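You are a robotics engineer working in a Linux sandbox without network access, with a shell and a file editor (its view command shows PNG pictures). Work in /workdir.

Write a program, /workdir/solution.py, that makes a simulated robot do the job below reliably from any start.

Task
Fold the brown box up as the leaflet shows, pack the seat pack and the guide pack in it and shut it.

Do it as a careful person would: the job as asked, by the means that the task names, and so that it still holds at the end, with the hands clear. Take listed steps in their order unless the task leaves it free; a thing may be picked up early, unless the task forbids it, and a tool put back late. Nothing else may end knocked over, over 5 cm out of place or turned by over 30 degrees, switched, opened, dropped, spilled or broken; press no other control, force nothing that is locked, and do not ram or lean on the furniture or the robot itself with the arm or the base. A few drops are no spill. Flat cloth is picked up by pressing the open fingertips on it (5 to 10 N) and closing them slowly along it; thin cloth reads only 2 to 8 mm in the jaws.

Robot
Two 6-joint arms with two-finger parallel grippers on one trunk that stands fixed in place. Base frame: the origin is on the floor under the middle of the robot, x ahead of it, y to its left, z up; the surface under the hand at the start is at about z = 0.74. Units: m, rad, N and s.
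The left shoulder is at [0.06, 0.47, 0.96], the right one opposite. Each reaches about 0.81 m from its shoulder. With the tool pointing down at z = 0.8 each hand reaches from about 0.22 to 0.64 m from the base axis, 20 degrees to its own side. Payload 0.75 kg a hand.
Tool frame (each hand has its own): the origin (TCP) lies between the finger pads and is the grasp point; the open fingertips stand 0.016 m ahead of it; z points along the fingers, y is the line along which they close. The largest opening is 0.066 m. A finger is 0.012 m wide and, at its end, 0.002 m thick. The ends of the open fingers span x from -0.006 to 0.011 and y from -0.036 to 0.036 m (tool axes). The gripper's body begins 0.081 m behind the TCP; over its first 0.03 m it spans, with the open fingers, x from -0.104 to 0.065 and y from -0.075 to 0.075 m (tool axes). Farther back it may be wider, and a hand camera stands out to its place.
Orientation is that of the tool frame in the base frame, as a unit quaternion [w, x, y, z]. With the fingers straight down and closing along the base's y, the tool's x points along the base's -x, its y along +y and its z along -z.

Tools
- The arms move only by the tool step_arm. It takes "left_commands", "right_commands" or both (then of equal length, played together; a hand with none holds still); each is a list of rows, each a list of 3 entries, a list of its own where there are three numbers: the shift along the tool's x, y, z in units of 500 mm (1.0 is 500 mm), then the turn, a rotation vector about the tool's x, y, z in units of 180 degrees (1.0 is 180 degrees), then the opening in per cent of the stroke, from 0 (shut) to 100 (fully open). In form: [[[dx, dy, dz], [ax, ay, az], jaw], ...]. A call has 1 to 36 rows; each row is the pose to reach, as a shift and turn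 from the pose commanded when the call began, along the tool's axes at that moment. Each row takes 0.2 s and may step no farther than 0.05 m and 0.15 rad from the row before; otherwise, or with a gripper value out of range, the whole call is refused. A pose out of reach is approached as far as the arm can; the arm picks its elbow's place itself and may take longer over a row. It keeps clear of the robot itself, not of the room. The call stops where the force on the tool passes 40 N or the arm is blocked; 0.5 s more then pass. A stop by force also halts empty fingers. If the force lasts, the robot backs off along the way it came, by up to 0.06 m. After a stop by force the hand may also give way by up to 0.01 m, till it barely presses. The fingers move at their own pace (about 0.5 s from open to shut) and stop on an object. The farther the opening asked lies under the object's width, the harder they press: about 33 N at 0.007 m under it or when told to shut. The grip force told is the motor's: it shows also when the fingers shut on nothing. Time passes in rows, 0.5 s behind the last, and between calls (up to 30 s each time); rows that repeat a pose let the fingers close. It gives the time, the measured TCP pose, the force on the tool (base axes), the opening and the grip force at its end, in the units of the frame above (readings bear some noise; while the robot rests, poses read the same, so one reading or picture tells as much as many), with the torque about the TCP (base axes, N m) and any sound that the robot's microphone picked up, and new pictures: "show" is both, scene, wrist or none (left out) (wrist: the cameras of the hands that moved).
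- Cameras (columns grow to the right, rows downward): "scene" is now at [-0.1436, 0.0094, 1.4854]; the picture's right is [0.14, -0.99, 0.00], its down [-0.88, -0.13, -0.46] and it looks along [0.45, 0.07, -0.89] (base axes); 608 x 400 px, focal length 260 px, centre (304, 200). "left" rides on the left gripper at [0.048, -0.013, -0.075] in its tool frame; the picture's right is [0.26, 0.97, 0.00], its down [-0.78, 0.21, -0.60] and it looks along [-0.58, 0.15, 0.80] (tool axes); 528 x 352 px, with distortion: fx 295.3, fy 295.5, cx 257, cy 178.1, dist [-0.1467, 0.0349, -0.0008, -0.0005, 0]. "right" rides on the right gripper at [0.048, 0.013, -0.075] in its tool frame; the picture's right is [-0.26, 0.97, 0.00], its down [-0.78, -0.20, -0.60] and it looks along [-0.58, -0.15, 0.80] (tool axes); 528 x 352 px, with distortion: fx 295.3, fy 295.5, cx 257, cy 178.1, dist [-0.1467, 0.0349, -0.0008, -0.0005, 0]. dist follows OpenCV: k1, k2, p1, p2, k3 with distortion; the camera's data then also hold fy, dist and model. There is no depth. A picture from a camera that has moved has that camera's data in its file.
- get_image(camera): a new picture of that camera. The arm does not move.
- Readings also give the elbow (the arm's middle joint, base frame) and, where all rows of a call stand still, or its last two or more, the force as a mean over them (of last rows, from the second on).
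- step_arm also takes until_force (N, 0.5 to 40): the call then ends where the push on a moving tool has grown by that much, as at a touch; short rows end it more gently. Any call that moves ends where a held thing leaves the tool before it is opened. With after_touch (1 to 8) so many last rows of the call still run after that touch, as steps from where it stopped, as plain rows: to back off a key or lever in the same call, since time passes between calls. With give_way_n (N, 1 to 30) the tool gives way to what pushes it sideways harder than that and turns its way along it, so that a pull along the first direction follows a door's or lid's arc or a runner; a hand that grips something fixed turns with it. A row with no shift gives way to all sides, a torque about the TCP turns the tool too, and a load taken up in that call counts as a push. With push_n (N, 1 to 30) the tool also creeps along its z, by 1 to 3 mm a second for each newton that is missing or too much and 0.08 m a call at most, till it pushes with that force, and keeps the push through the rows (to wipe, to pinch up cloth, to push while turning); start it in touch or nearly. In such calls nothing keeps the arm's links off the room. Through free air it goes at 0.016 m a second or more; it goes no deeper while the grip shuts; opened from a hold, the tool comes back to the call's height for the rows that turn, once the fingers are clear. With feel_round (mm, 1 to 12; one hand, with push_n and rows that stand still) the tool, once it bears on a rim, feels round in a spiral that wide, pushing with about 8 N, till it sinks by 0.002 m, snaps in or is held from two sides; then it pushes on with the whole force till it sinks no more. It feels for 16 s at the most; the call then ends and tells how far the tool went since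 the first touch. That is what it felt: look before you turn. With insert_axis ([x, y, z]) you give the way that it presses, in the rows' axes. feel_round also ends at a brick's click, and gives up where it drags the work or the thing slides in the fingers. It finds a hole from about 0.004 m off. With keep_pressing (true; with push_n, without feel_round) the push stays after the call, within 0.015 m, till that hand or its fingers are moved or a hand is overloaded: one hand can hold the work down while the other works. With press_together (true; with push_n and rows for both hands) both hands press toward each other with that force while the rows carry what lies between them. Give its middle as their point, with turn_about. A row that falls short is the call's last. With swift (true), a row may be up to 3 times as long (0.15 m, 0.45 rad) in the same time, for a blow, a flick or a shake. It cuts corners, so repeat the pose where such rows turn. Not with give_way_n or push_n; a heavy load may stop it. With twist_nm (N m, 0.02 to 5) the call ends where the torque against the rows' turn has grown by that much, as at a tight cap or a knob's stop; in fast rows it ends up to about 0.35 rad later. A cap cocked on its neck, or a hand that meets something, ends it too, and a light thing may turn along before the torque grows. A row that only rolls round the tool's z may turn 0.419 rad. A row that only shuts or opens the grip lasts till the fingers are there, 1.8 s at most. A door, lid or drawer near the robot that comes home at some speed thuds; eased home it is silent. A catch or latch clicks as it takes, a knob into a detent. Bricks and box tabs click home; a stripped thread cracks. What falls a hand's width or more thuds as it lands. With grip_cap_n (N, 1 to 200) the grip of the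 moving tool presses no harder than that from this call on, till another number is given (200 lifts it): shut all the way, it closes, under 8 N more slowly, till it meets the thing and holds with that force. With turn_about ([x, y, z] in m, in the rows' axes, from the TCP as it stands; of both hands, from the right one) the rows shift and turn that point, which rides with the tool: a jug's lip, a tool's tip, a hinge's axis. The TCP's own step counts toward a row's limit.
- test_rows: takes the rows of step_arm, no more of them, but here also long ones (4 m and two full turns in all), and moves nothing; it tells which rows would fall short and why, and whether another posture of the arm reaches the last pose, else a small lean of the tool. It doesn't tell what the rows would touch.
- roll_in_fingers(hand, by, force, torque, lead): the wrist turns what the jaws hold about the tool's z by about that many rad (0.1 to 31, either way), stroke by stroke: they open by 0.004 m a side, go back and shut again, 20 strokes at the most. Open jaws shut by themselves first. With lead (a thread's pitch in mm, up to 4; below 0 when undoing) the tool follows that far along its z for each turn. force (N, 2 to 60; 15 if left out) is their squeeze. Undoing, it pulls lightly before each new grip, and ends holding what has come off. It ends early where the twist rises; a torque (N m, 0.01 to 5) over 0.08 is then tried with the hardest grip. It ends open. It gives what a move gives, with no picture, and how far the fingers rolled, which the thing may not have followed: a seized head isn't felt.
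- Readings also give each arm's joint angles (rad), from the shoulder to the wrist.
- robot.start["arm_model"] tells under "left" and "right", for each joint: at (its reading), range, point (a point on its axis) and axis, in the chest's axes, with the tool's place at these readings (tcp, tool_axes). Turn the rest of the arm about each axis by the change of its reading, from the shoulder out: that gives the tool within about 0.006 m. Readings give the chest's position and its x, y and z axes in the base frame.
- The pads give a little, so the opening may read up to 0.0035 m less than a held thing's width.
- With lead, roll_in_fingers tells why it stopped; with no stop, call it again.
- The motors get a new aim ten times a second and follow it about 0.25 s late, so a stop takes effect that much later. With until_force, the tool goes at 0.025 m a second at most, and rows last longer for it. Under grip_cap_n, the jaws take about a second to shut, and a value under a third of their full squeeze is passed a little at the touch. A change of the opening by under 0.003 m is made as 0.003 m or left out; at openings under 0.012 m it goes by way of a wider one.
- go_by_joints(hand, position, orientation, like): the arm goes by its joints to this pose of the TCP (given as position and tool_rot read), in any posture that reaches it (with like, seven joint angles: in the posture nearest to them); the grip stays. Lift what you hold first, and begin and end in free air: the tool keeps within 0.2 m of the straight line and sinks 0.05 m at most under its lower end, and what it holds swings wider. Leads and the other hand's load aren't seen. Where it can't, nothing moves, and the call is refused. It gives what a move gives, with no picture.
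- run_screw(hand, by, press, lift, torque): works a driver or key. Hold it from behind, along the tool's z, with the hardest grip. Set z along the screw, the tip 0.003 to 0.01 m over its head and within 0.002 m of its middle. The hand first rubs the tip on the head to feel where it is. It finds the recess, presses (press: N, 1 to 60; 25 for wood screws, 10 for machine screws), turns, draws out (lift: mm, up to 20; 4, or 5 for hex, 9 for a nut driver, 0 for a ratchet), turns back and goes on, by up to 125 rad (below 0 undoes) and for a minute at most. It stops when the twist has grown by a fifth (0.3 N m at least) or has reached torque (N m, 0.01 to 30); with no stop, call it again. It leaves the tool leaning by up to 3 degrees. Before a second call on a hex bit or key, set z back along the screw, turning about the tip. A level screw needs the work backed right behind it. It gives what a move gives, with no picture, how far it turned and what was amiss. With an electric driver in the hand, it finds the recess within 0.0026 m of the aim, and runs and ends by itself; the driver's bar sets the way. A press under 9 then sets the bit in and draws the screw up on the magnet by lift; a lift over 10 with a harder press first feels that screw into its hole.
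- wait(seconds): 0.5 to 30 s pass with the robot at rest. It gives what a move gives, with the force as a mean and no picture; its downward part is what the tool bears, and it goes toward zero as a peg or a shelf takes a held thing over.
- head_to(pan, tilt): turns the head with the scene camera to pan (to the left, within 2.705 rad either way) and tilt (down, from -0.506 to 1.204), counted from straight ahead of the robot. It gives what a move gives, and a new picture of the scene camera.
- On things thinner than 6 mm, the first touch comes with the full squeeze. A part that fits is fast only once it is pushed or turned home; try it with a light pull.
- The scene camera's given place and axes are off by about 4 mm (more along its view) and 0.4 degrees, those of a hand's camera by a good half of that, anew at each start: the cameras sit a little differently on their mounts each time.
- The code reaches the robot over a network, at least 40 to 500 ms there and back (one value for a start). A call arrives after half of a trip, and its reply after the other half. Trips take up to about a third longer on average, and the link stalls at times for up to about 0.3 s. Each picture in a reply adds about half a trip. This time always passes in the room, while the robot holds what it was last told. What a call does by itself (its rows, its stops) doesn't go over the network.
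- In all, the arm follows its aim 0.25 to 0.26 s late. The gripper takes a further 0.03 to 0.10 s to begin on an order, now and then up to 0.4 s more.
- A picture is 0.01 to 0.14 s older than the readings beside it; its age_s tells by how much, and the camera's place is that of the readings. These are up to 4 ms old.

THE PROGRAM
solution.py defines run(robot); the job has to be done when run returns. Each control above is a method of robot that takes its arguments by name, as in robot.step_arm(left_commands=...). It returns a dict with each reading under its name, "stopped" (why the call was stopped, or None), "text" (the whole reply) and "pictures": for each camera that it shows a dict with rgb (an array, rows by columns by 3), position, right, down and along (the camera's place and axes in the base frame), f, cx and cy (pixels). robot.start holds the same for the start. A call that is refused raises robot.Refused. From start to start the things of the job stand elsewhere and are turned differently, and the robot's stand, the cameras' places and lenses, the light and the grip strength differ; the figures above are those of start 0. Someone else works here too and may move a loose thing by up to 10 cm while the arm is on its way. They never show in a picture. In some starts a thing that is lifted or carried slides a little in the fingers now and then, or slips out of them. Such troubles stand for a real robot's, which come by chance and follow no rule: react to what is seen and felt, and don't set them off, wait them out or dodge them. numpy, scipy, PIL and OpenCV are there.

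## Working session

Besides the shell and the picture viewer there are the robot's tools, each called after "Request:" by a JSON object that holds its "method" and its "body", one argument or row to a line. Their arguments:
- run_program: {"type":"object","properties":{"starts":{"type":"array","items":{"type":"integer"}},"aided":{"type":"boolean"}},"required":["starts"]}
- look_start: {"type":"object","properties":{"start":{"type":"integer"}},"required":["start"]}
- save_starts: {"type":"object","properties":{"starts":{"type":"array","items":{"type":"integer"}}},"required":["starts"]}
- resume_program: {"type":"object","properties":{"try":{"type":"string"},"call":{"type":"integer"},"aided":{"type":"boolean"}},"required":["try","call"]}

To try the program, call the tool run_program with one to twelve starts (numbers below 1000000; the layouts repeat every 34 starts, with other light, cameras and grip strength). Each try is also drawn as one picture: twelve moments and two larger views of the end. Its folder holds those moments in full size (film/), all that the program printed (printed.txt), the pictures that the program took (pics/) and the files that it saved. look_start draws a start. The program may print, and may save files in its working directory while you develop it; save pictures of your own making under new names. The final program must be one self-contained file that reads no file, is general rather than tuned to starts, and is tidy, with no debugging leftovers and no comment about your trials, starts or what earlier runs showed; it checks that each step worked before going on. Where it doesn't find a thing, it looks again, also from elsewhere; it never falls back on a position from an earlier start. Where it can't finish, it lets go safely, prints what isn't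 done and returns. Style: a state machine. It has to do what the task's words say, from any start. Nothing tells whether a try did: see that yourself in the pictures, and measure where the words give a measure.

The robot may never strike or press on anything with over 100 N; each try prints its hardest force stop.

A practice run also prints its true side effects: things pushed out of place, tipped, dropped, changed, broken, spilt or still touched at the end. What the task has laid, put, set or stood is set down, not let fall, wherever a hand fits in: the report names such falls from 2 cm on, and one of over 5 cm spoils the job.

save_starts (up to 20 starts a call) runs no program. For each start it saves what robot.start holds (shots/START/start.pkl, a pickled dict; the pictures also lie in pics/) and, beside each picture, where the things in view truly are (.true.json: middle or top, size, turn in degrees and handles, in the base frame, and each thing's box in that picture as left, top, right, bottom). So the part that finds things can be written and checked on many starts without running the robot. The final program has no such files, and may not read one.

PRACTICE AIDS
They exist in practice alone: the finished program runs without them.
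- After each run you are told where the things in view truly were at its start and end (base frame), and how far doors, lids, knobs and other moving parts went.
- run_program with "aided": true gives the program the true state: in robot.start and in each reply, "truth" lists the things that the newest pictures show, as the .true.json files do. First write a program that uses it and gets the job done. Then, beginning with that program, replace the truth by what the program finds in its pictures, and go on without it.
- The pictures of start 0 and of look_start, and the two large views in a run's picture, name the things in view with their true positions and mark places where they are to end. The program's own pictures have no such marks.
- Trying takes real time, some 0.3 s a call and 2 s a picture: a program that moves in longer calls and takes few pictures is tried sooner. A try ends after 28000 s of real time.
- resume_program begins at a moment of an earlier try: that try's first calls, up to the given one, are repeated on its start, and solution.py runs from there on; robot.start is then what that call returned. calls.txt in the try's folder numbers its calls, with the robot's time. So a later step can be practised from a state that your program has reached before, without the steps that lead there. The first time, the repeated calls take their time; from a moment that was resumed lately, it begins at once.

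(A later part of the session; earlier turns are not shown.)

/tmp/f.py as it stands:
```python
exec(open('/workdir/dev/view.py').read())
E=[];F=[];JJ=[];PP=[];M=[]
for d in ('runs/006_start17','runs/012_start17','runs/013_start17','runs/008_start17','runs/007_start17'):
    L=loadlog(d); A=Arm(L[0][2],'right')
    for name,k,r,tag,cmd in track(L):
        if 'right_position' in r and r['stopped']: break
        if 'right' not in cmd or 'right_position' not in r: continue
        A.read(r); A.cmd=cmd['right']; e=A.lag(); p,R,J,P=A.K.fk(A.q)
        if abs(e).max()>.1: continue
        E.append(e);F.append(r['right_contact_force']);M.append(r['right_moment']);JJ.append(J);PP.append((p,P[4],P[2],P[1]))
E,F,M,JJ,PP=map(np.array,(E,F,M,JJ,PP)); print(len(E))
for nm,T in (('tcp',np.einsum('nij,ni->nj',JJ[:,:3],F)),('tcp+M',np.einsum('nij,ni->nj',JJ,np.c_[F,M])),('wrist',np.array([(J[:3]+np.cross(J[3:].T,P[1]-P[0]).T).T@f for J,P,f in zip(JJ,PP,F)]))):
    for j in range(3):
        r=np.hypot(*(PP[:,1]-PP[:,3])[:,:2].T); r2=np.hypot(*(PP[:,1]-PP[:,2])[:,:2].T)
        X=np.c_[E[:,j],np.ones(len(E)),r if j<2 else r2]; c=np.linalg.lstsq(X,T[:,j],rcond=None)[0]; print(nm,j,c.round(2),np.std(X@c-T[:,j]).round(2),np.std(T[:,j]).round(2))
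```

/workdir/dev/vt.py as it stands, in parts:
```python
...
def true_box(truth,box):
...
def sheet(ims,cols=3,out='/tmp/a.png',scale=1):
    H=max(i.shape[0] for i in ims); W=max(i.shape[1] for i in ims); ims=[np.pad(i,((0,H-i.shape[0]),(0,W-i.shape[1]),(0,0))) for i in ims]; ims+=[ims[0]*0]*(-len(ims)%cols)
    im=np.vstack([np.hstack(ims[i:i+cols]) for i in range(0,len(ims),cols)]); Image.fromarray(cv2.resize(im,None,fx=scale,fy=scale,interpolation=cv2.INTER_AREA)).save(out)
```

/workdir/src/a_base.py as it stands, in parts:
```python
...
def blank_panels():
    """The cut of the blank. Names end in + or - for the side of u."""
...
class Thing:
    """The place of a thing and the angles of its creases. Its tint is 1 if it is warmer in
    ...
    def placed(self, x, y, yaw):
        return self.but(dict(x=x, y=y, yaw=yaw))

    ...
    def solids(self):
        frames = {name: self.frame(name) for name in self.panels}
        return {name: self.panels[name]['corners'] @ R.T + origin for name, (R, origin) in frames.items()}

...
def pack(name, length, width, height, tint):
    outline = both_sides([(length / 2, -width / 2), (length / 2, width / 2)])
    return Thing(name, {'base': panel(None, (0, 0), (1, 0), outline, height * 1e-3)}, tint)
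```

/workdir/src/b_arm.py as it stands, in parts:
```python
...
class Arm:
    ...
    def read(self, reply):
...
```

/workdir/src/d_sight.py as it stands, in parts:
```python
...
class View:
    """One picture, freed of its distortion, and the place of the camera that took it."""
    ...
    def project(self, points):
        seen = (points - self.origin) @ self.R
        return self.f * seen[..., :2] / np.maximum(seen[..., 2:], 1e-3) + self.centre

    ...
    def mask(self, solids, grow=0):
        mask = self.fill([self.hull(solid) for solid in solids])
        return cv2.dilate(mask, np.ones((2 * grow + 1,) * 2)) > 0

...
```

```bash
cd /workdir; for f in e12 e14 e15 e18 e20 e21 e22 e23 e24 e25; do echo "#### $f"; cat dev/x/$f.py; done; cat dev/vt.py; cat dev/model.py; cat /tmp/t3.py; tail -40 runs/006_start17/solution.py
```

```text
#### e12
def run(robot):
    g=setup(robot); h='right'; A=g.arm[h]
    hold(g,h,0,0,tilt=10,N=10,look=True); drag(g,h,.415,-.11,0); say(g,'drag',[h]); lift(g,h); g.look('scene')
    for panel in ('side+','side-'): fold(g,h,panel,-20,43,-1,0,74,141,30,verbose=True)
    g.travel(h,np.array([.36,-.25,.92]),DOWN,show='both')
#### e14
def run(robot):
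    g=setup(robot); g.look('scene'); h,o='right','left'
    drag(g,h,.39,-.19,0,N=14); lift(g,h); g.look('scene'); g.travel(h,np.array([.36,-.3,.88]),DOWN)
    hold(g,o,0,148,tilt=30,N=12); say(g,'held',[o])
    for n in ('fear+','fear-','bear+','bear-'): ear(g,h,n,verbose=True); g.look('scene')
    lift(g,o); g.travel('left',np.array([.36,.25,.92]),DOWN,show='both')
#### e15
def run(robot):
    g=setup(robot); g.look('scene'); h,o='left','right'
    tipup(g,h,-1,1,62,4); g.travel(h,np.array([.36,.2,.88]),DOWN); g.look('scene')
    hold(g,o,0,-12,tilt=25,N=16); say(g,'held',[o])
    roll(g,h)
    g.travel('left',np.array([.36,.25,.92]),DOWN); lift(g,o); g.travel(o,np.array([.36,-.25,.92]),DOWN,show='both'); say(g,'end')
#### e18
def run(robot):
    g=setup(robot); h,o='left','right'; g.travel(h,np.array([.36,.2,.88]),DOWN); g.look('scene')
    hold(g,o,-20,-12,tilt=25,N=16); say(g,'held',[o])
    roll(g,h); latch(g,h,o)
    g.travel('left',np.array([.36,.25,.92]),DOWN); g.travel(o,np.array([.36,-.25,.92]),DOWN,show='both'); say(g,'end')
#### e20
def run(robot):
    g=setup(robot); h,o='left','right'; A=g.arm[h]; T=('front','top','inner'); b=upd(g); g.look('left')
    R=b.R@Ry(6)@Rx(25)@Rz(-65)@DOWN; p=b.at(55,66,47.5); pF,RF=A.pose()
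    g.move(h,pF-Z*.012,RF,0,F=-Z*13,hold=2,grip_cap_n=7,step=.004); pF,RF=A.pose();  g.move(h,pF,RF,0,F=-Z*5,hold=2,grip_cap_n=7); say(g,'F down',[h],T)
    for N in (0,12,18,25): g.move(o,p,R,F=b.R@[0,.25*N,-N],hold=1); say(g,'press %d'%N,HANDS,T)
    for cap in (5,3,5,8): g.move(h,*A.pose(),0,F=-Z*8,hold=4,grip_cap_n=cap); say(g,'cap %d'%cap,HANDS,T)
#### e21
def run(robot):
    g=setup(robot); h,o='left','right'; b=upd(g)
    p,R=g.arm[o].pose(); g.move(o,p,R); g.move(o,p+Z*.02,R); g.move(o,b.at(55,-40,100),R); letgo(g,h,50); g.travel(h,np.array([.33,.2,.9]),DOWN); g.look('scene'); say(g,'off',[h])
    backup(g,o,to=(.385,-.11,0)); g.travel(o,np.array([.36,-.1,.98]),DOWN,show='both'); say(g,'end')
#### e22
def run(robot):
    g=setup(robot); h,o='left','right'; b=upd(g)
    g.travel(o,np.array([.36,-.4,1.0]),DOWN,up=.98); g.look('scene'); clamp(g,h,-30,30,6)
    for s in (1,-1): wing(g,o,s); g.look('scene')
    flap(g,o); g.look('scene'); say(g,'end')
#### e23
def run(robot):
    g=setup(robot); h,o='left','right'; b=upd(g); T=('back','lid','flap','wing+','wing-')
    b0=b.ang['back']; g.travel(o,*lidrow(b,b0-5,0,125,out=.04)[:3],learn=True,up=.95)
    letgo(g,h,50); shoe(g,h); g.look('scene')
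    rows=g.line(o,*lidrow(b,b0-5,0,125)[:3])+[lidrow(b,a,0,np.interp(a,[b0,60],[125,115])) for a in np.linspace(b0,90,14)]
    g.play({o:rows}); say(g,'up',HANDS,T); g.look('scene')
    for l0,l1 in ((0,30),(30,42),(42,50),(50,58),(58,66),(66,72),(72,78)):
        g.play({o:[lidrow(b,90,l) for l in np.linspace(l0,l1,int((l1-l0)/3)+1)[1:]]},show='both'); say(g,'lid %d'%l1,HANDS,T)
#### e24
def run(robot):
    g=setup(robot); h,o='left','right'; b=upd(g); T=('back','lid','flap','wing+','wing-')
    g.travel(o,np.array([.36,-.4,1.0]),DOWN,up=.98); g.look('scene'); clamp(g,h,-30,30,6)
    for s in (1,-1):
        steer(g,h,.385,-.09,-10 if s>0 else 20); wing(g,o,s); g.look('scene')
    steer(g,h,.385,-.11,0); flap(g,o); g.look('scene'); say(g,'folded',HANDS,T); b=upd(g)
    b0=b.ang['back']; g.travel(o,*lidrow(b,b0-5,0,125,out=.04)[:3],learn=True,up=.95)
    letgo(g,h,50); shoe(g,h); g.look('scene')
    rows=g.line(o,*lidrow(b,b0-5,0,125)[:3])+[lidrow(b,a,0,np.interp(a,[b0,60],[125,115])) for a in np.linspace(b0,90,14)]
    g.play({o:rows}); say(g,'up',HANDS,T); g.look('scene')
    for l0,l1 in ((0,30),(30,42),(42,50),(50,58),(58,66),(66,72),(72,78)):
        g.play({o:[lidrow(b,90,l) for l in np.linspace(l0,l1,int((l1-l0)/3)+1)[1:]]},show='scene'); say(g,'lid %d'%l1,HANDS,T)
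#### e25
def run(robot):
    g=setup(robot); h,o='left','right'; b=upd(g); T=('back','lid','flap','top'); g.look('left')
    g.play({o:[lidrow(b,90,l) for l in (60,62,64)]}); say(g,'lid',HANDS,T); g.look('left')
    g.play({o:[lidrow(b,90,l) for l in (66,68,70)]}); say(g,'lid',HANDS,T); g.look('left')
    p,R=g.arm[h].pose(); g.move(h,p+Z*.003,R); say(g,'unload',HANDS,T); g.look('left')
    for v,z in ((66,50),(62,51),(58,52)): g.move(h,b.at(0,v,z),R,hold=2); say(g,'push',HANDS,T); g.look('left')
    for l in (73,76,79): g.play({o:[lidrow(b,90,l-1.5),lidrow(b,90,l)]},show='scene'); say(g,'lid %d'%l,HANDS,T); g.look('left')
    g.move(h,b.at(0,76,52),R); g.move(h,b.at(0,82,30),R); g.move(h,b.at(0,77,30),R); say(g,'backstop',HANDS,T); g.look('left')
    for l in (83,87,90,92,94): g.play({o:[lidrow(b,90,l-1.5),lidrow(b,90,l)]},show='scene'); say(g,'lid %d'%l,HANDS,T); g.look('left')
    p,R=g.arm[o].pose(); g.move(o,p+Z*.05,R,step=.005,show='scene'); say(g,'off',HANDS,T); g.look('left'); g.wait(10); g.look('scene'); say(g,'later',HANDS,T)
"""helpers for offline vision tests"""
import sys,pickle,json,glob,time,os
from PIL import Image
for f in ('a_base','b_arm','d_sight'): exec(compile(open('/workdir/src/%s.py'%f).read(),f,'exec'))
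np.set_printoptions(suppress=True,linewidth=200,precision=2)
NAMES={'front':'front wall','top':'wall top','inner':'inner wall','back':'back wall','lid':'lid','flap':'lid flap','side+':'left side','side-':'right side','front ear+':'left front ear','front ear-':'right front ear','back ear+':'left back ear','back ear-':'right back ear','wing+':'left lid wing','wing-':'right lid wing'}
def loadlog(d):
    out=[]
    with open(d+'/log.pkl','rb') as f:
        while True:
            try: out.append(pickle.load(f))
            except EOFError: return out
def true_box(truth,box):
    T={t['name'].replace('brown box ',''):t for t in truth}
    if 'brown box' not in T: return box
    b=T['brown box']; out=box.placed(b['centre'][0],b['centre'][1],b['yaw']-180).but({k:T[n]['now'] for k,n in NAMES.items() if n in T}).but({'z':.7415})
    A=[];B=[]
    for k,n in NAMES.items():
        if n in T and k in('front','back','side+','side-'): A.append(box.panels[k]['pivot']); B.append(T[n]['pivot'])
    if len(A)>=3:
        A=np.array(A+[[0,0,0]]);B=np.array(B+[b['centre']]); R=Rotation.align_vectors(B-B.mean(0),A-A.mean(0))[0].as_matrix(); t=B.mean(0)-R@A.mean(0)
        y=np.degrees(np.arctan2(R[1,0],R[0,0])); out=out.placed(t[0],t[1],out['yaw']+np.clip(wrap(y-out['yaw'],180),-.5,.5))
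    return out.but({'yaw':wrap(out['yaw'],180)})
def overlay(view,thing,rgb=None):
    s=view.score; base=np.dstack([view.light]*3)*.7; base[...,0]+=np.maximum(s,0)*70; base[...,1]+=np.maximum(-s,0)*50; base[...,2]+=(s==0)*70
    im=np.clip(base,0,255).astype(np.uint8).copy(); o,P,px,n=view.outline(thing)
    if len(P)>3:
        miss,clear,known=view.edges(px,n,3)
        for p,m,c,k in zip(px,miss,clear,known): cv2.circle(im,tuple(np.round(p*16).astype(int).tolist()),14,(255,255,0) if c>.3 and abs(m)<2 else (255,0,255) if k else (0,0,0),-1,cv2.LINE_AA,4)
    return im
def sheet(ims,cols=3,out='/tmp/a.png',scale=1):
    H=max(i.shape[0] for i in ims); W=max(i.shape[1] for i in ims); ims=[np.pad(i,((0,H-i.shape[0]),(0,W-i.shape[1]),(0,0))) for i in ims]; ims+=[ims[0]*0]*(-len(ims)%cols)
    im=np.vstack([np.hstack(ims[i:i+cols]) for i in range(0,len(ims),cols)]); Image.fromarray(cv2.resize(im,None,fx=scale,fy=scale,interpolation=cv2.INTER_AREA)).save(out)
def _panels():
    def sym(p): return p+[(-u,v) for u,v in p[::-1]]
    P={'base':(None,(0,0),(1,0),sym([(81.5,-71.6),(81.5,71.6)])),
       'front':('base',(0,71.6),(1,0),sym([(83,71.6),(83,114.6)])),
       'top':('front',(0,114.6),(1,0),sym([(78.9,114.6),(78.5,121.4)])),
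       'inner':('top',(0,121.4),(1,0),sym([(78.5,121.4),(76.1,161.4),(62.5,161.4),(60,164.3),(30,164.3),(27.5,161.4)])),
       'back':('base',(0,-71.6),(-1,0),sym([(81.1,-114.5),(81.1,-71.6)])),
       'lid':('back',(0,-114.5),(-1,0),sym([(77.5,-247.6),(77,-114.5)])),
       'flap':('lid',(0,-247.6),(-1,0),sym([(60.3,-282.1),(72.2,-247.6)]))}
    for s,n in ((1,'+'),(-1,'-')):
        m=lambda p:[(s*u,v) for u,v in p][::s]
        P['side'+n]=('base',(s*81.5,0),(0,-s),m([(81.5,-68.2),(124.5,-68.2),(124.5,68.2),(81.5,68.2)]))
        P['fear'+n]=('side'+n,(0,68.2),(1,0),m([(84.7,68.2),(122.5,68.2),(122.5,103.1),(112.7,123.1),(84.7,123.1)]))
        P['bear'+n]=('side'+n,(0,-68.2),(-1,0),m([(84.7,-119.3),(112.3,-119.3),(122.5,-99.3),(122.5,-68.2),(84.7,-68.2)]))
        P['wing'+n]=('lid',(s*77,0),(0,-s),m([(77,-241),(111.6,-227.4),(111.6,-160.1),(104.3,-145.5),(97.1,-134.6),(88.8,-125.7),(77,-121.5)]))
    return {k:(a,np.array([*b,0])*1e-3,np.array([*c,0.]),np.c_[d,np.zeros(len(d))]*1e-3) for k,(a,b,c,d) in P.items()}
PANELS=_panels(); THICK=0.003; TABLE=0.74
NAMES={'front':'front wall','top':'wall top','inner':'inner wall','back':'back wall','lid':'lid','flap':'lid flap','side+':'left side','side-':'right side','fear+':'left front ear','fear-':'right front ear','bear+':'left back ear','bear-':'right back ear','wing+':'left lid wing','wing-':'right lid wing'}
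class Box:
    def __init__(s,x,y,yaw,ang=None): s.x,s.y,s.yaw=x,y,yaw; s.ang=dict.fromkeys(PANELS,0.); s.ang.update(ang or {}); s.z=TABLE+THICK/2; s.tilt=np.eye(3)
    def copy(s,**k):
        b=Box(s.x,s.y,s.yaw,s.ang); b.z=s.z; b.tilt=s.tilt; return b
    def bent(s,ang):
        b=s.copy(); b.ang.update(ang); return b
    @property
    def R(s): return s.tilt@Rz(s.yaw)
    def frame(s,n):
        par,piv,ax,_=PANELS[n]
        if par is None: return s.R,np.array([s.x,s.y,s.z])
        R,t=s.frame(par); Rj=ex(ax*np.radians(s.ang[n])); return R@Rj,t+R@(piv-Rj@piv)
    def at(s,u,v,w=0,n='base'):
        R,t=s.frame(n); return t+R@(np.array([u,v,w])*1e-3)
    def loc(s,p): return s.R.T@(p-[s.x,s.y,s.z])*1e3
    def slabs(s):
        out={}
        for n,(_,_,_,poly) in PANELS.items():
            R,t=s.frame(n); out[n]=np.r_[poly+[0,0,THICK/2],poly-[0,0,THICK/2]]@R.T+t
        return out
def cuboid(x,y,z): return np.array([(a,b,c) for a in x for b in y for c in z],float)
def hand_parts(h,width):
    w=width*500; P={}
    for sg in (1,-1):
        P['finger%+d'%sg]=np.vstack([cuboid(x,[sg*(w+y[0]),sg*(w+y[1])],[z]) for z,x,y in [(0,(-6,5),(0,2)),(-48,(-21,14),(3,23)),(-70,(-31,24),(5,27)),(-97,(-25,15),(6,27))]])
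    P['rail']=cuboid((-34,24),(-75,75),(-130,-97)); c=13 if h=='right' else -13
    P['cam']=cuboid((24,60),(c-11,c+11),(-102,-82)); P['bigcam']=cuboid((-109,-45),(-24,24),(-158,-106)); P['bracket']=cuboid((-45,-30),(-15,15),(-150,-115)); P['wrist']=cuboid((-35,25),(-27,27),(-235,-130))
    return {k:v*1e-3 for k,v in P.items()}
def truth_box(T,prev=None):
    b=T['brown box']; out=Box(b['centre'][0],b['centre'][1],b['yaw']-180,prev.ang if prev else None)
    for k,n in NAMES.items():
        if n in T: out.ang[k]=T[n]['now']
    A=[];B=[]
    for k,n in NAMES.items():
        if n in T and k in('front','back','side+','side-'): A.append(PANELS[k][1]); B.append(T[n]['pivot'])
    if len(A)>=3:
        A=np.array(A+[[0,0,0]]);B=np.array(B+[b['centre']]); R=Rot.align_vectors(B-B.mean(0),A-A.mean(0))[0].as_matrix(); t=B.mean(0)-R@A.mean(0)
        y=np.degrees(np.arctan2(R[1,0],R[0,0])); out.yaw+=np.clip((y-out.yaw+180)%360-180,-.5,.5); out.x,out.y=t[:2]
        if b['tilt']>0: out.tilt=R@Rz(-out.yaw); out.z=t[2]
    out.yaw=(out.yaw+180)%360-180
    return out
exec(open('/workdir/dev/vt.py').read())
L=loadlog('/workdir/runs/006_start17'); st=L[0][2]
arms={h:Arm(st,h) for h in HANDS}; box=Thing('box',blank_panels(),1); S=Sight(arms,[box])
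tb=true_box(st['truth'],box); box.state=dict(tb.state); S.forget(S.index['box'][2],float(sys.argv[1]))
v=View('scene',st['pictures']['scene']); S.fit(box,[v])
for name,k,r,tag in L:
    if 'left_position' in r:
        for a in arms.values(): a.read(r)
    if name=='get_image': h=k['camera']; S.fit(box,[View(h,r['pictures'][h],arms.get(h))])
for h in HANDS: print(h,np.degrees(S.x[S.index['offsets',h]]),S.x[S.index['mount',h]]*1e3)
print('z',box['z'],S.spread(box,'z')); c0=box.middle.copy(); t0=tb.middle.copy(); dy=box['yaw']-tb['yaw']
x0,P0=S.x.copy(),S.P.copy(); ims=[]
for run in sys.argv[2:]:
  L=loadlog('/workdir/runs/'+run); n=0
  for name,k,r,tag in L:
    if 'left_position' in r:
        for a in arms.values(): a.read(r)
    tb=true_box(r.get('truth',[]),tb)
    for h in r.get('pictures',{}):
        if name=='start' and 0: continue
        S.x,S.P=x0.copy(),P0.copy()
        for hh,A in arms.items(): A.offset=S.x[S.index['offsets',hh]]
        m=c0+spin(Z,dy)@(tb.middle-t0); e=tb.but(dict(x=m[0],y=m[1],z=m[2],yaw=tb['yaw']+dy)); box.state=dict(e.state)
        S.loosen(box,.004,1.5,{k:2 for k in box.keys[4:]}); v=View(h,r['pictures'][h],arms.get(h)); p0=e.local(v.arm.pose()[0]) if v.arm else FREE
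        ok=S.fit(box,[v],least=0); p1=box.local(v.arm.pose()[0]) if v.arm else -e.local(box.middle)
        print(run[:3],tag[:8],h,'%.2f'%S.last['support'],S.last['count'],'tip',p0.round(1),'corr',(p1-p0).round(1),'yaw %.1f'%(box['yaw']-e['yaw']),'post',np.degrees(S.x[S.index['posture',h]]) if v.arm else '',' '.join('%s %.0f/%.0f'%(k,box[k],e[k]) for k in box.keys[4:] if abs(box[k]-e[k])>1.5))
        ims.append(overlay(v,box))
sheet(ims[::max(1,len(ims)//9)][:9],3)
            r=s.take(s.r.step_arm(**kw))
            if r['stopped'] or 'out of reach' in r['text']:
                raise Short(str(r['stopped'])+' '+' '.join(l for l in r['text'].split('\n') if 'out of reach' in l))
        if learn:
            for h in C:
                a=s.arm[h]; e=a.lag()
                for j in range(6):
                    if abs(C[h][1][j])>np.radians(.6) and abs(a.side[j])==1 and a.side[j]*C[h][1][j]>0 and (j not in(3,5) or abs(a.q[4])>.5):
                        b=a.lo if a.side[j]>0 else a.hi; b[j]+=0.5*np.clip(e[j]-b[j],-.005,.005)
        return r
    def line(s,h,p,R=None,jaw=None,F=(0,0,0),step=0.02,turn=0.1,start=None,hold=0):
        a=s.arm[h]; p0,R0,j0,F0=start or (*a.pose(a.goal),a.jaw,a.F)
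        p=np.array(p,float); R=R0 if R is None else R; jaw=j0 if jaw is None else jaw; F=np.array(F,float)
        w=rv(R@R0.T); n=max(1,int(np.ceil(max(np.linalg.norm(p-p0)/step,np.linalg.norm(w)/turn,np.linalg.norm(F-F0)/4))))
        return [(p0+(p-p0)*i/n,ex(w*i/n)@R0,jaw,F0+(F-F0)*i/n) for i in list(range(1,n+1))+[n]*hold]
    def move(s,h,p,R=None,jaw=None,F=(0,0,0),step=0.02,turn=0.1,learn=False,hold=0,**k):
        return s.play({h:s.line(h,p,R,jaw,F,step,turn,hold=hold)},learn=learn,**k)
    def look(s,cam): return s.take(s.r.get_image(camera=cam))['pictures'][cam]
    def wait(s,t): s.take(s.r.wait(seconds=t))
def lean(az,tilt,roll):
    """fingers pointing down and by tilt toward azimuth az; roll: azimuth of the tool's -x when upright"""
    a=np.radians(az); return ex(np.radians(tilt)*np.array([np.sin(a),-np.cos(a),0]))@Rz(roll)@DOWN
def run(robot):
    quiet()
    g=Rig(robot); box=g.truth['brown box']; c=np.array(box['centre']); c=c+Rz(box['yaw']-180)@[0,-0.03,0]
    g.go('right',np.array([.3,-.36,1.0]),DOWN); g.go('left',np.array([.3,.36,1.0]),DOWN)
    for h,sg in (('left',-1),('right',1)):
        a=g.arm[h]
        for roll,az,tilt,d in [(0,56,-10,.27),(56,56,-15,.26),(110,56,0,.24),(60,140,15,.22),(20,-20,10,.22),(150,56,10,.22),(90,56,5,.2)]:
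            R=lean(az*sg,tilt,roll*sg); aim=R@unit(CAM[h][1][2]-0.1*CAM[h][1][1]); p=c-aim*d-R@CAM[h][0]+R@TIP
            for k in range(12):
                q,e=a.solve(p,R)
                if e<1e-4 and q[2]>.4: break
                p=p+unit((a.K.pt[0]-p)*[1,1,0])*.015
            p[0]=max(p[0],.29)
            try:
                g.move(h,p,R,step=.03,learn=True); g.look(h)
                print(h,p.round(3),'err',((a.pose()[0]-p)*1e3).round(1),a.q.round(2),np.degrees(a.lo).round(2),np.degrees(a.hi).round(2))
            except Short as e: print(e); g.go(h,*a.pose())
        g.go(h,np.array([.3,-.33*sg,0.95]),Rz(56*sg)@DOWN)
```

View /workdir/start0/pics/000_scene.png

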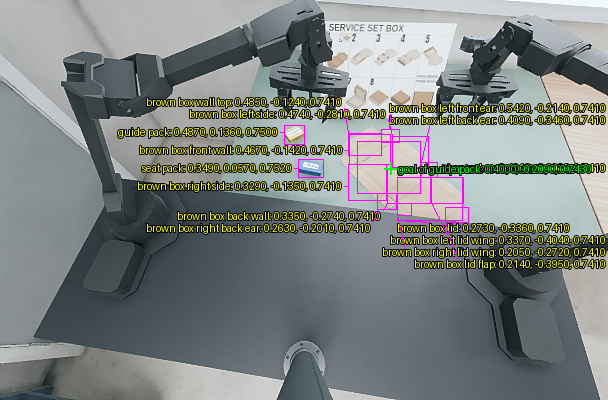

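```bash
cd /workdir; cat > /tmp/t4.py <<'E'
exec(open('/workdir/dev/vt.py').read())
ims=[]
for s in map(int,sys.argv[1:]):
    st=pickle.load(open('/workdir/shots/%d/start.pkl'%s,'rb')); pic=st['pictures']['scene']; v=View('scene',pic)
    xs=np.arange(.9,.1,-.003); ys=np.arange(.55,-.8,-.003); P=np.stack(np.broadcast_arrays(xs[:,None],ys[None],.74),-1)
    px=v.project(P).astype(np.float32); im=cv2.remap(np.asarray(pic['rgb']),px[...,0],px[...,1],cv2.INTER_LINEAR)
    for x in (.3,.5,.7):
        for y in (.3,0,-.3,-.6): cv2.circle(im,(int((.55-y)/.003),int((.9-x)/.003)),2,(255,0,0),-1)
    cv2.putText(im,str(s),(5,20),0,.7,(255,0,0),2); ims.append(im)
sheet(ims,3)
E
python3 /tmp/t4.py 12 20 1 4 6 15 18 23 9; python3 -c "
import json
for t in json.load(open('/workdir/shots/12/pics/000_scene.true.json')): print(t if 'pack' in str(t.get('name')) or 'box ' not in t.get('name','') else t['name'])
" 2>&1 | cut -c1-330
```

```text
Traceback (most recent call last):
  File "<string>", line 3, in <module>
    for t in json.load(open('/workdir/shots/12/pics/000_scene.true.json')): print(t if 'pack' in str(t.get('name')) or 'box ' not in t.get('name','') else t['name'])
                                                                                                     ^^^^^
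AttributeError: 'str' object has no attribute 'get'
```

View /tmp/a.png

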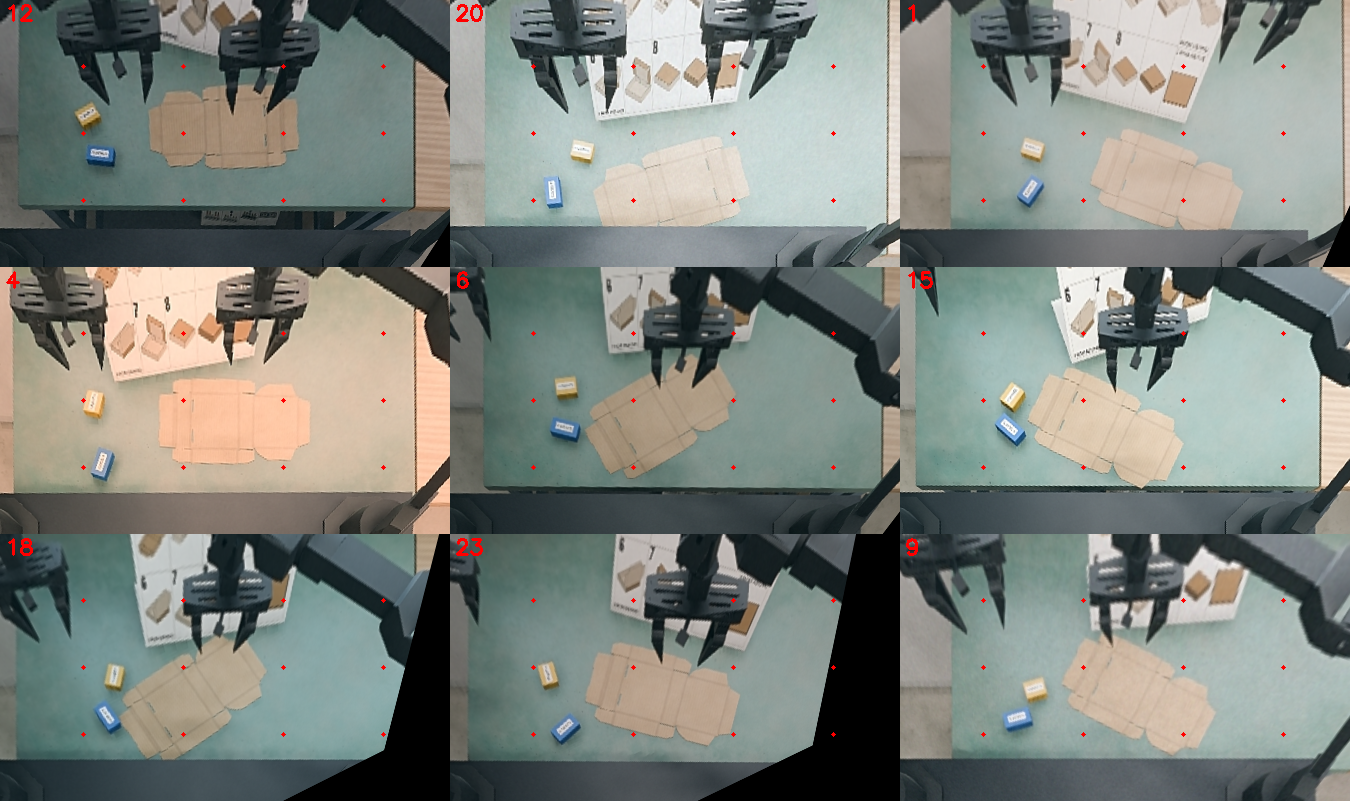

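```bash
cd /workdir; cat > /tmp/t5.py <<'E'
exec(open('/workdir/dev/vt.py').read())
def truth(s):
    j=json.load(open('/workdir/shots/%d/pics/000_scene.true.json'%s)); return j if isinstance(j,list) else [v for v in j.values() if isinstance(v,list)][0]
for t in truth(12):
    if 'box ' not in t['name']: print(str(t)[:300])
for s in range(24):
    st=pickle.load(open('/workdir/shots/%d/start.pkl'%s,'rb')); pic=st['pictures']['scene']; v=View('scene',pic); T={t['name']:t for t in truth(s)}
    box=true_box(truth(s),Thing('box',blank_panels(),1)); out=[]
    def med(m): m=m&~v.dark; return np.array([np.median(v.warmth[m]),np.median(v.green[m])])
    mb=v.mask(box.solids().values()); tab=med(v.mask(box.solids().values(),12)&~v.mask(box.solids().values(),4))
    print(s,'tab',tab,'card',med(mb)-tab,end=' ')
    for n,d in (('seat pack',(78,42,24,-1)),('guide pack',(60,46,20,1))):
        p=pack(n,*d).placed(*T[n]['centre'][:2],T[n]['yaw']); m=v.mask(p.solids().values()); w=v.warmth[m]-tab[0]; g=v.green[m]-tab[1]; k=np.argsort(w*d[3])[int(len(w)*.6):]
        print(n[:4],np.percentile(w,[25,50,75]),'g %.2f'%np.median(g[k]),end=' ')
    print()
E
python3 /tmp/t5.py
```

```text
{'name': 'brown box', 'centre': [0.529, -0.181, 0.741], 'size': [0.163, 0.143, 0.003], 'yaw': 2.0, 'tilt': 0, 'foot_top_z': [0.74, 0.743], 'box': [355, 215, 398, 251]}
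{'name': 'seat pack', 'centre': [0.43, 0.244, 0.752], 'size': [0.078, 0.042, 0.024], 'yaw': 84.0, 'tilt': 0, 'foot_top_z': [0.74, 0.764], 'box': [247, 231, 271, 248]}
{'name': 'guide pack', 'centre': [0.548, 0.283, 0.75], 'size': [0.06, 0.046, 0.02], 'yaw': 121.0, 'tilt': 0, 'foot_top_z': [0.74, 0.76], 'box': [248, 208, 266, 223]}
0 tab [-0.22  0.13] card [ 0.46 -0.12] seat [-0.53 -0.31 -0.1 ] g -0.19 guid [0.18 0.41 0.65] g 0.03 
1 tab [-0.09  0.1 ] card [ 0.52 -0.14] seat [-0.65 -0.42 -0.2 ] g -0.14 guid [0.17 0.39 0.57] g -0.04 
2 tab [-0.2   0.18] card [ 0.6  -0.15] seat [-0.62 -0.4  -0.24] g -0.13 guid [0.38 0.58 0.78] g -0.02 
3 tab [-0.34  0.2 ] card [ 0.48 -0.12] seat [-0.53 -0.4  -0.19] g -0.19 guid [0.25 0.5  0.72] g 0.05 
4 tab [0.46 0.01] card [ 0.96 -0.35] seat [-0.92 -0.63 -0.34] g 0.03 guid [0.15 0.47 0.79] g -0.03 
5 tab [-0.09  0.09] card [ 0.59 -0.16] seat [-0.62 -0.41 -0.21] g -0.08 guid [0.33 0.61 0.77] g -0.03 
6 tab [-0.25  0.19] card [ 0.63 -0.16] seat [-0.68 -0.48 -0.19] g -0.06 guid [0.37 0.63 0.8 ] g 0.02 
7 tab [-0.22  0.15] card [ 0.58 -0.14] seat [-0.62 -0.36 -0.09] g -0.17 guid [0.2  0.54 0.83] g 0.05 
8 tab [-0.31  0.19] card [ 0.61 -0.15] seat [-0.73 -0.34 -0.06] g -0.14 guid [0.14 0.42 0.83] g 0.05 
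9 tab [-0.2   0.14] card [ 0.67 -0.17] seat [-0.66 -0.41 -0.2 ] g -0.14 guid [0.32 0.62 0.8 ] g -0.04 
10 tab [-0.31  0.19] card [ 0.67 -0.17] seat [-0.57 -0.27 -0.05] g -0.20 guid [0.09 0.4  0.72] g 0.03 
11 tab [-0.22  0.24] card [ 0.95 -0.26] seat [-0.84 -0.59 -0.32] g -0.28 guid [0.37 0.62 0.8 ] g 0.15 
12 tab [-0.27  0.17] card [ 0.71 -0.17] seat [-0.77 -0.48 -0.17] g -0.00 guid [0.47 0.68 0.88] g 0.07 
13 tab [-0.2   0.19] card [ 0.63 -0.16] seat [-0.81 -0.57 -0.16] g -0.08 guid [0.34 0.63 0.86] g 0.02 
14 tab [-0.16  0.13] card [ 0.45 -0.13] seat [-0.47 -0.31 -0.12] g -0.18 guid [0.14 0.32 0.67] g 0.04 
15 tab [-0.29  0.21] card [ 0.81 -0.2 ] seat [-0.72 -0.52 -0.13] g -0.24 guid [0.32 0.78 1.09] g -0.01 
16 tab [-0.23  0.21] card [ 0.74 -0.2 ] seat [-0.62 -0.42 -0.19] g -0.20 guid [0.39 0.68 0.86] g -0.07 
17 tab [-0.15  0.16] card [ 0.47 -0.13] seat [-0.59 -0.39 -0.23] g -0.12 guid [0.24 0.42 0.58] g -0.02 
18 tab [-0.37  0.21] card [ 0.68 -0.15] seat [-0.58 -0.44 -0.17] g -0.16 guid [0.33 0.59 0.83] g 0.04 
19 tab [-0.05  0.13] card [ 0.76 -0.22] seat [-0.75 -0.55 -0.28] g -0.07 guid [0.27 0.59 0.9 ] g -0.12 
20 tab [-0.2   0.13] card [ 0.5  -0.12] seat [-0.62 -0.47 -0.26] g -0.22 guid [0.27 0.47 0.69] g 0.04 
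21 tab [-0.2   0.13] card [ 0.5  -0.13] seat [-0.52 -0.36 -0.14] g -0.15 guid [0.28 0.48 0.68] g 0.02 
22 tab [-0.09  0.12] card [ 0.5  -0.13] seat [-0.47 -0.31 -0.14] g -0.12 guid [0.22 0.44 0.59] g -0.03 
23 tab [-0.2   0.14] card [ 0.63 -0.16] seat [-0.63 -0.44 -0.23] g -0.10 guid [0.38 0.6  0.82] g -0.01 
```

```bash
cd /workdir; for r in 028 033 035 046 047 048 049 052 053; do d=$(ls -d runs/${r}_*); echo "== $d"; grep -v "^ *$" $d/out.txt | cut -c1-190 | grep -E "released|off|back|curl|roll|press|cap|down|folded|lid|push|shoe|later|up " | tail -14; done | cut -c1-200; ls runs/053*/ runs/053*/pics | head -20; df -h /workdir | tail -1
```

```text
== runs/028_start17
23 down d 24.7  r[88.3 -19.9 1.1] F[1 0 -11] |19| box 406 -99 -2.8 
28   released  r[85.9 -18.4 71.5] F[-3 -3 2] |8| box 403 -99 -2.8 side+ 60
30 down d 39.9  r[74.4 -20.8 1.2] F[1 0 -11] |17| box 403 -99 -2.8 
36   released  r[72.3 -21.3 73.1] F[1 1 0] |9| box 400 -99 -3.0 side+ 86 fear+ -9 bear+ -9
38 down d 20.0  r[-96.9 -20.4 0.2] F[-1 0 -18] |15| box 400 -99 -3.0 
42   released  r[-95.5 -16.3 73.3] F[-1 -1 2] |8| box 407 -103 -2.1 
44 down d 20.0  r[-97.2 -20.3 0.1] F[-1 0 -16] |16| box 407 -103 -1.9 
48   released  r[-96.4 -16.9 72.9] F[0 -1 4] |8| box 416 -106 -1.3 side- 22
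50 down d 22.5  r[-94.5 -20.7 0.4] F[-2 -1 -13] |19| box 415 -106 -1.3 
55   released  r[-108.5 -19.8 72.6] F[0 -1 4] |9| box 437 -106 -1.1 side- 36
57 down d 27.4  r[-88.6 -20.2 0.7] F[-2 0 -16] |14| box 437 -106 -1.1 
61   released  r[-84.4 -19.4 72.7] F[1 0 3] |7| box 440 -107 -1.3 side- 57
63 down d 38.1  r[-78.4 -20. 0.8] F[-2 -1 -13] |15| box 440 -107 -1.3 
69   released  r[-74.7 -17.5 75.3] F[-1 -3 5] |12| box 445 -108 -1.1 side- 83 fear- -1 bear- -1
== runs/033_start17
93   off  r[60. 72. 80.5] F[-1 -2 9] w21.0 g0 |8| box 382 -185 3.7 front -1 inner 0 fear+ 88
101   off  r[-60.1 70.1 81.1] F[-2 -2 9] w21.0 g0 |9| box 381 -185 3.2 front -1 fear- 87
109   off  r[56.5 -71.8 79.9] F[-2 -2 13] w21.0 g0 |8| box 382 -185 3.7 bear+ 87
117   off  r[-61.4 -70.2 81.1] F[-1 0 5] w21.0 g0 |9| box 382 -184 3.7 bear- 89
== runs/035_start17
131 tipped  l[-85.8 38.1 13.7] F[1 -1 4] w2.2 g29 |7| box 384 -23 -2.5 tilt40 front 31 top 5 inner 4 back -13 lid -10
134 back  l[-95.8 36.6 68.1] F[0 -1 2] w23.0 g0 |9| box 388 -49 1.5 front 14 top 1 inner 1 back -0 lid 0
141  roll 52 16  l[0.2 130. 57.3] F[-2 -1 2] w33.3 g0 |10| box 388 -50 1.3 front 51 top 9 inner 7
142  roll 70 28  l[0.1 101.8 63.2] F[1 -4 -5] w42.9 g0 |15| box 388 -50 1.3 front 76 top 7 inner 6
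143  roll 84 44  l[-0.4 75.5 63.9] F[1 -6 -5] w42.7 g0 |17| box 388 -50 1.3 front 91 top 11 inner 9 fear+ 91 fear- 91
144  roll 89 65  l[0. 59. 55.7] F[3 -8 -7] w39.8 g0 |17| box 388 -50 1.3 front 92 top 32 inner 13 fear+ 103 fear- 100
145  roll 90 90  l[0.5 54.6 40.3] F[2 -3 -5] w47.0 g2 |16| box 388 -50 1.3 front 91 top 56 inner 12 fear+ 97 fear- 98
146  roll 90 115  l[1. 54.8 37.4] F[0 0 -3] w37.1 g2 |21| box 388 -50 1.3 front 91 top 67 inner 15 fear+ 100 side- 84 fear- 100
147  roll 90 140  l[1.5 57.4 32.5] F[2 -5 -12] w27.8 g11 |31| box 388 -50 1.3 front 91 top 57 inner 53 fear+ 97 fear- 97
148  roll 90 160  l[1.1 63. 27.7] F[0 -1 -4] w16.6 g6 |23| box 388 -51 1.1 front 91 top 60 inner 91 side+ 86 fear+ 93 side- 86 fear- 93
149  roll 90 180  l[1. 67.3 25.6] F[0 0 -2] w8.8 g16 |23| box 388 -51 1.1 front 90 top 66 inner 112 side+ 88 fear+ 90 side- 88 fear- 90
151  off  l[-0.3 69.8 66.2] F[-1 2 7] w23.4 g0 |7| box 388 -50 1.3 front 52 top 36 inner 61 side+ 86 fear+ 88 side- 83 fear- 87
== runs/046_start17
   want [68.1 28.8] 157  curl 0 10  l[-30.3 63.8 34.5] F[-1 0 -1] w12.2 g17 |22| box 388 -50 1.1 front 91 top 49 inner 107 side+ 86 fear+ 91 bear+ 87 side- 86 fear- 91 bear- 88
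163 press 0  l[-29.9 65.6 34.3] F[-2 2 3] w9.8 g10 |10| r[56. 67. 46.9] F[1 0 2] |22| box 387 -54 1.1 tilt1 front 90 top 49 inner 122
164 press 8  l[-30.1 65.6 34.7] F[-2 2 3] w9.6 g10 |9| r[55.5 66.4 47.3] F[0 -1 -6] |13| box 387 -55 1.1 tilt1 front 90 top 49 inner 122
165 press 15  l[-30.1 66.1 34.4] F[-1 1 4] w9.0 g11 |12| r[55.6 65.6 47. ] F[0 -1 -9] |14| box 386 -54 0.9 tilt1 front 91 top 49 inner 121 side+ 87 side- 87
166 press 20  l[-30.4 65.9 34.4] F[-2 2 6] w8.6 g12 |12| r[55.5 65. 46.5] F[0 -2 -11] |30| box 386 -55 1.3 tilt1 front 91 top 49 inner 120
167 cap 10  l[-29.9 66. 34.4] F[-2 2 6] w8.5 g11 |6| r[56. 64.6 46.4] F[-1 -2 -11] |29| box 386 -55 1.5 tilt1 front 91 top 49 inner 119
168 cap 8  l[-29.8 66.1 34.4] F[-2 2 6] w8.6 g8 |6| r[56.2 64.8 46.3] F[-1 -2 -11] |27| box 386 -55 1.3 tilt1 front 91 top 49 inner 119
169 cap 6  l[-29.9 66. 34.4] F[-2 2 6] w9.0 g6 |7| r[56. 64.4 45.9] F[-1 -2 -10] |25| box 386 -55 1.3 tilt1 front 91 top 49 inner 114
170 cap 4  l[-30.3 65.8 35.2] F[-1 1 4] w9.8 g4 |10| r[55.5 63.9 46.2] F[-1 -2 -9] |25| box 385 -55 0.7 tilt1 front 91 top 49 inner 107
174 off  l[-45.8 70.5 76.4] F[-3 3 5] w33.3 g0 |20| box 380 -57 2.5 front 52 top 49 inner 72 side+ 86 fear+ 88 side- 83 fear- 86
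== runs/047_start17
164 F down  l[-30.3 65.3 35.3] F[0 -1 2] w9.8 g8 |5| box 385 -55 1.3 front 90 top 46 inner 121 side+ 87 fear+ 90 bear+ 87 side- 87 fear- 90 bear- 88
165 press 0  l[-30. 65.7 35.2] F[-1 0 2] w9.8 g9 |5| r[56.7 65.1 46.9] F[1 1 -2] |9| box 385 -56 1.7 front 90 top 46 inner 121
166 press 12  l[-29.9 65.6 35.2] F[-1 0 3] w9.6 g8 |6| r[56.6 64.7 46.4] F[-1 -2 -8] |12| box 385 -56 1.7 front 91 top 48 inner 121
167 press 25  l[-30.3 65.5 34.9] F[-1 0 4] w9.3 g7 |6| r[56.3 62.8 44.9] F[-1 -3 -14] |24| box 385 -56 1.5 front 91 top 67 inner 109
168 slide 3  l[-30.6 66.3 32.9] F[0 0 -7] w9.1 g7 |14| r[46.9 42.9 3.4] F[0 0 1] |6| box 385 -56 1.5 front 90 top 67 inner 110
169 slide 7  l[-30.9 66.2 29.1] F[1 0 -6] w9.1 g7 |15| r[46.8 42.7 3.3] F[0 0 0] |7| box 385 -56 1.5 front 90 top 66 inner 112
170 slide 11  l[-31.4 66.2 25.3] F[0 1 -5] w9.1 g7 |13| r[46.8 42.9 3.2] F[0 0 0] |8| box 385 -56 1.5 front 90 top 66 inner 113
171 slide 15  l[-31.2 66.1 20.7] F[0 1 -5] w9.1 g7 |13| r[46.9 42.7 3.2] F[0 0 0] |6| box 385 -56 1.5 front 90 top 66 inner 113
172 slide 19  l[-31.7 66.4 16.1] F[0 1 -4] w9.1 g7 |12| r[46.7 42.9 3.3] F[0 0 -1] |6| box 385 -56 1.3 front 90 top 66 inner 113
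173 cap 5  l[-31.8 66.5 16. ] F[-1 0 -1] w9.0 g6 |17| r[46.7 43. 3.2] F[0 0 -1] |6| box 384 -56 1.3 front 90 top 66 inner 113
174 cap 3  l[-31.5 66.6 15.9] F[0 0 -3] w9.1 g4 |19| r[47. 42.9 3.2] F[1 0 -1] |7| box 384 -56 1.5 front 90 top 66 inner 113
175 cap 8  l[-31.5 66.6 15.9] F[0 0 -2] w9.0 g8 |18| r[47. 42.9 3.2] F[1 0 -2] |6| box 384 -56 1.5 front 90 top 66 inner 114
== runs/048_start17
165 F down  l[-30.6 66. 23.9] F[-1 0 -1] w9.8 g5 |19| box 386 -54 1.9 front 90 top 55 inner 120 side+ 87 fear+ 90 bear+ 87 side- 87 fear- 90 bear- 88
166 press 0  l[-30.9 65.9 23.9] F[-1 0 -1] w9.8 g6 |19| r[57.3 64.4 46.3] F[1 3 -3] |7| box 386 -53 1.9 front 90 top 55 inner 120
167 press 12  l[-30.8 66.1 23.9] F[-1 1 0] w9.8 g6 |17| r[57.3 63.6 45.3] F[-1 1 -7] |14| box 385 -53 1.9 front 90 top 56 inner 120
168 press 18  l[-30.8 66.2 23.8] F[-1 1 0] w9.6 g5 |15| r[57.2 63.7 45.1] F[-1 2 -12] |27| box 385 -53 1.7 front 90 top 56 inner 120
169 press 25  l[-30.7 66. 24.1] F[-1 1 0] w9.4 g5 |13| r[57.3 62.7 44.9] F[-2 2 -16] |31| box 385 -53 1.7 tilt1 front 90 top 66 inner 112
170 cap 5  l[-30.8 66.4 22.6] F[0 0 -2] w9.4 g5 |6| r[57.1 61.8 43.4] F[-3 1 -15] |27| box 384 -53 1.5 tilt1 front 90 top 80 inner 100 side+ 89 side- 89 heard: click, click
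171 cap 3  l[-32.5 66.6 21.3] F[0 0 -2] w9.8 g4 |4| r[56.9 62. 43.3] F[-3 1 -15] |25| box 383 -53 1.1 tilt1 front 90 top 81 inner 99
172 cap 5  l[-33.3 66.7 20. ] F[0 0 -3] w9.8 g3 |5| r[57.2 61.7 42.7] F[-3 1 -14] |23| box 383 -52 1.1 tilt1 front 90 top 82 inner 99
173 cap 8  l[-33.7 66.4 19.6] F[-1 1 -4] w9.4 g8 |5| r[56.9 61.6 42.5] F[-3 1 -14] |23| box 382 -52 0.9 tilt1 front 90 top 82 inner 98
== runs/049_start17
179 off  l[-48. 252.9 158.9] F[-1 1 3] w33.4 g0 |14| box 382 -52 1.1 front 89 top 81 inner 98 side+ 89 fear+ 90 bear+ 87 side- 89 fear- 90 bear- 88
183 tipped 25  r[-0.9 68.4 23.4] F[0 1 3] w8.6 g29 |19| box 387 -118 0.4 tilt23 front 91 back 15 lid 7
184 tipped 56  r[-0.8 68.9 23.9] F[-1 1 4] w8.6 g29 |14| box 386 -146 0.7 tilt53 back 48 lid 5
185 tipped 88  r[0.2 70.3 22.1] F[0 -1 -2] w8.6 g29 |12| box 387 -184 0.5 tilt85 top 79 inner 102 back 85 lid 0 bear+ 89
187 back  r[1. 68.8 25.2] F[-2 -3 13] w8.5 g29 |24| box 385 -110 0.2 top 77 inner 103 back 40 bear+ 87
188 off  r[-0.8 69.8 72.4] F[0 -1 5] w33.4 g0 |8| box 386 -109 0.2 front 90 top 76
== runs/052_start17
221  flap 45  r[2.6 -227. 112.1] F[3 2 -16] w1.9 g29 |13| box 384 -108 0.0 back 31 flap 43
222  flap 98  r[3.4 -225.5 83.1] F[0 1 5] w1.9 g29 |11| box 384 -108 -0.0 back 21 flap 97
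223  flap 144  r[5.2 -223.7 47.8] F[0 1 4] w1.9 g29 |14| box 383 -109 -0.4 back 12 flap 144
225   off  r[2.6 -169.2 167.4] F[-1 1 4] w21.0 g0 |8| box 383 -108 0.0 back 27 flap 86
226 folded  l[-31.2 66.9 25.2] F[-1 1 2] w8.3 g30 |1| r[2.6 -169.2 167.4] F[-1 1 4] w21.0 g0 |8| box 383 -108 0.0 back 27 lid 0 flap 86 wing+ 86 wing- 86
234 shoe  l[-1.2 69.5 42.4] F[0 -1 -2] |10| box 383 -108 -0.0 top 74 back 25
236 up  l[-1.1 69. 42.3] F[0 -2 -2] |10| r[1.7 -79. 155.9] F[1 4 -1] |10| box 383 -108 0.0 tilt1 back 82 lid 8 flap 86 bear+ 89 wing+ 86 bear- 89 wing- 86
238 lid 30  l[-1. 69.1 42.5] F[0 -2 -2] |10| r[1.7 -20.9 141.8] F[1 4 -4] |14| box 383 -108 0.0 tilt1 back 91 lid 27 flap 86 bear+ 90 wing+ 86 bear- 90 wing- 86
239 lid 42  l[-1. 69.1 42.5] F[0 -2 -2] |9| r[1.7 -1.3 129. ] F[1 4 -3] |15| box 383 -108 0.0 tilt1 back 91 lid 39 flap 86 wing+ 86 wing- 86
240 lid 50  l[-0.9 69.1 42.5] F[0 -2 -2] |10| r[1.9 9.9 117.6] F[1 3 -3] |14| box 383 -108 0.0 tilt1 back 91 lid 48 flap 86 wing+ 86 wing- 86
241 lid 58  l[-1.2 69.4 42.3] F[0 -2 -2] |11| r[1.8 20.1 105.2] F[0 4 -5] |14| box 383 -108 -0.2 tilt1 back 91 lid 57 flap 86 wing+ 86 wing- 86
242 lid 66  l[-1.2 69.4 42.3] F[0 -2 -2] |10| r[2.1 27.9 92.6] F[2 6 -8] |15| box 383 -108 -0.2 tilt1 back 91 lid 65 flap 86 wing+ 86 wing- 86
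243 lid 72  l[-1.2 69.8 41.9] F[1 -2 -2] |9| r[1.9 32.8 82.2] F[2 7 -9] |16| box 383 -108 -0.4 tilt1 back 91 lid 70 flap 86 wing+ 86 wing- 86
244 lid 78  l[-1.2 70.5 41.3] F[2 -6 -5] |12| r[2.3 33.8 81.1] F[6 15 -16] |31| box 384 -107 -0.5 tilt2 back 91 lid 71 flap 84 bear+ 92 wing+ 86 bear- 92 wing- 86
== runs/053_start17
249 push  l[-1.7 68.3 46. ] F[-2 1 5] |11| r[1.5 35.4 85.8] F[0 1 -2] |14| box 382 -106 -1.1 top 74 back 91 lid 69 flap 86
251 push  l[-1.7 65.2 45.4] F[0 -3 -1] |24| r[1.8 35. 86.2] F[0 2 -3] |10| box 383 -106 -1.5 top 74 back 91 lid 69 flap 92
253 push  l[-1.4 65.1 45.5] F[2 -9 -5] |23| r[1.9 35.5 86.3] F[0 4 -5] |11| box 384 -108 -1.3 front 91 top 74 back 91 lid 69 flap 92
255 lid 73  l[-1.6 64.8 45.6] F[2 -8 -5] |20| r[1.8 35.3 86. ] F[3 11 -14] |23| box 385 -108 -1.5 top 74 back 91 lid 69 flap 92
257 lid 76  l[-1.5 65.1 45.6] F[2 -8 -4] |22| r[1.9 37.4 84.5] F[5 15 -19] |28| box 385 -108 -1.3 top 74 back 91 lid 70 flap 95 bear+ 93 bear- 93
259 lid 79  l[-1.3 65. 46.5] F[1 -6 -2] |17| r[1.4 43.1 72.6] F[5 11 -12] |14| box 384 -110 -1.1 front 90 top 74 back 91 lid 76 flap 98 bear+ 97 bear- 97
263 backstop  l[-1.6 82.7 26.8] F[0 -2 -1] |17| r[1.4 45.9 69. ] F[2 4 -4] |10| box 382 -111 -1.7 top 74 back 90 lid 79 flap 96 bear+ 90 bear- 90
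265 lid 83  l[-1.5 82.3 26.8] F[0 -1 -1] |17| r[1.1 46.3 63.3] F[3 7 -10] |14| box 382 -111 -1.7 top 74 back 90 lid 82 flap 96
267 lid 87  l[-1.3 81.9 27. ] F[0 -2 -1] |15| r[1.2 47.4 54.9] F[2 6 -11] |15| box 382 -111 -1.7 top 74 back 90 lid 86 flap 94
269 lid 90  l[-1.3 81.7 27.1] F[0 -2 -2] |13| r[1.2 47.6 49.1] F[1 3 -8] |15| box 382 -111 -1.7 top 74 back 90 lid 89 flap 91
271 lid 92  l[-1.2 81.5 27.2] F[0 -2 -2] |11| r[0.9 47.8 45.5] F[1 4 -5] |13| box 382 -111 -1.7 top 74 back 91 lid 90 flap 90
273 lid 94  l[-1.8 80.5 27.2] F[0 -2 -2] |12| r[1.2 48. 43. ] F[1 2 -6] |7| box 382 -110 -1.7 top 74 back 91 lid 92 flap 90
275 off  l[-0.6 80.7 27.2] F[0 -2 -2] |10| r[1.5 49.1 92.8] F[0 0 -1] |9| box 381 -111 -1.5 top 74 back 90 lid 92 flap 90
278 later  l[-0.9 79.9 26.5] F[1 -2 -2] |7| r[3. 50. 96.7] F[0 1 0] |7| box 381 -111 -1.5 top 74 back 90 lid 92 flap 90
runs/053_start17/:
calls.txt
film
film.png
log.pkl
out.txt
pics
printed.txt
solution.py
states.pkl

runs/053_start17/pics:
297_scene.json
297_scene.png
298_left.json
298_left.png
300_left.json
300_left.png
302_left.json
302_left.png
/dev/vda        252G  2.0G   80G   3% /
```

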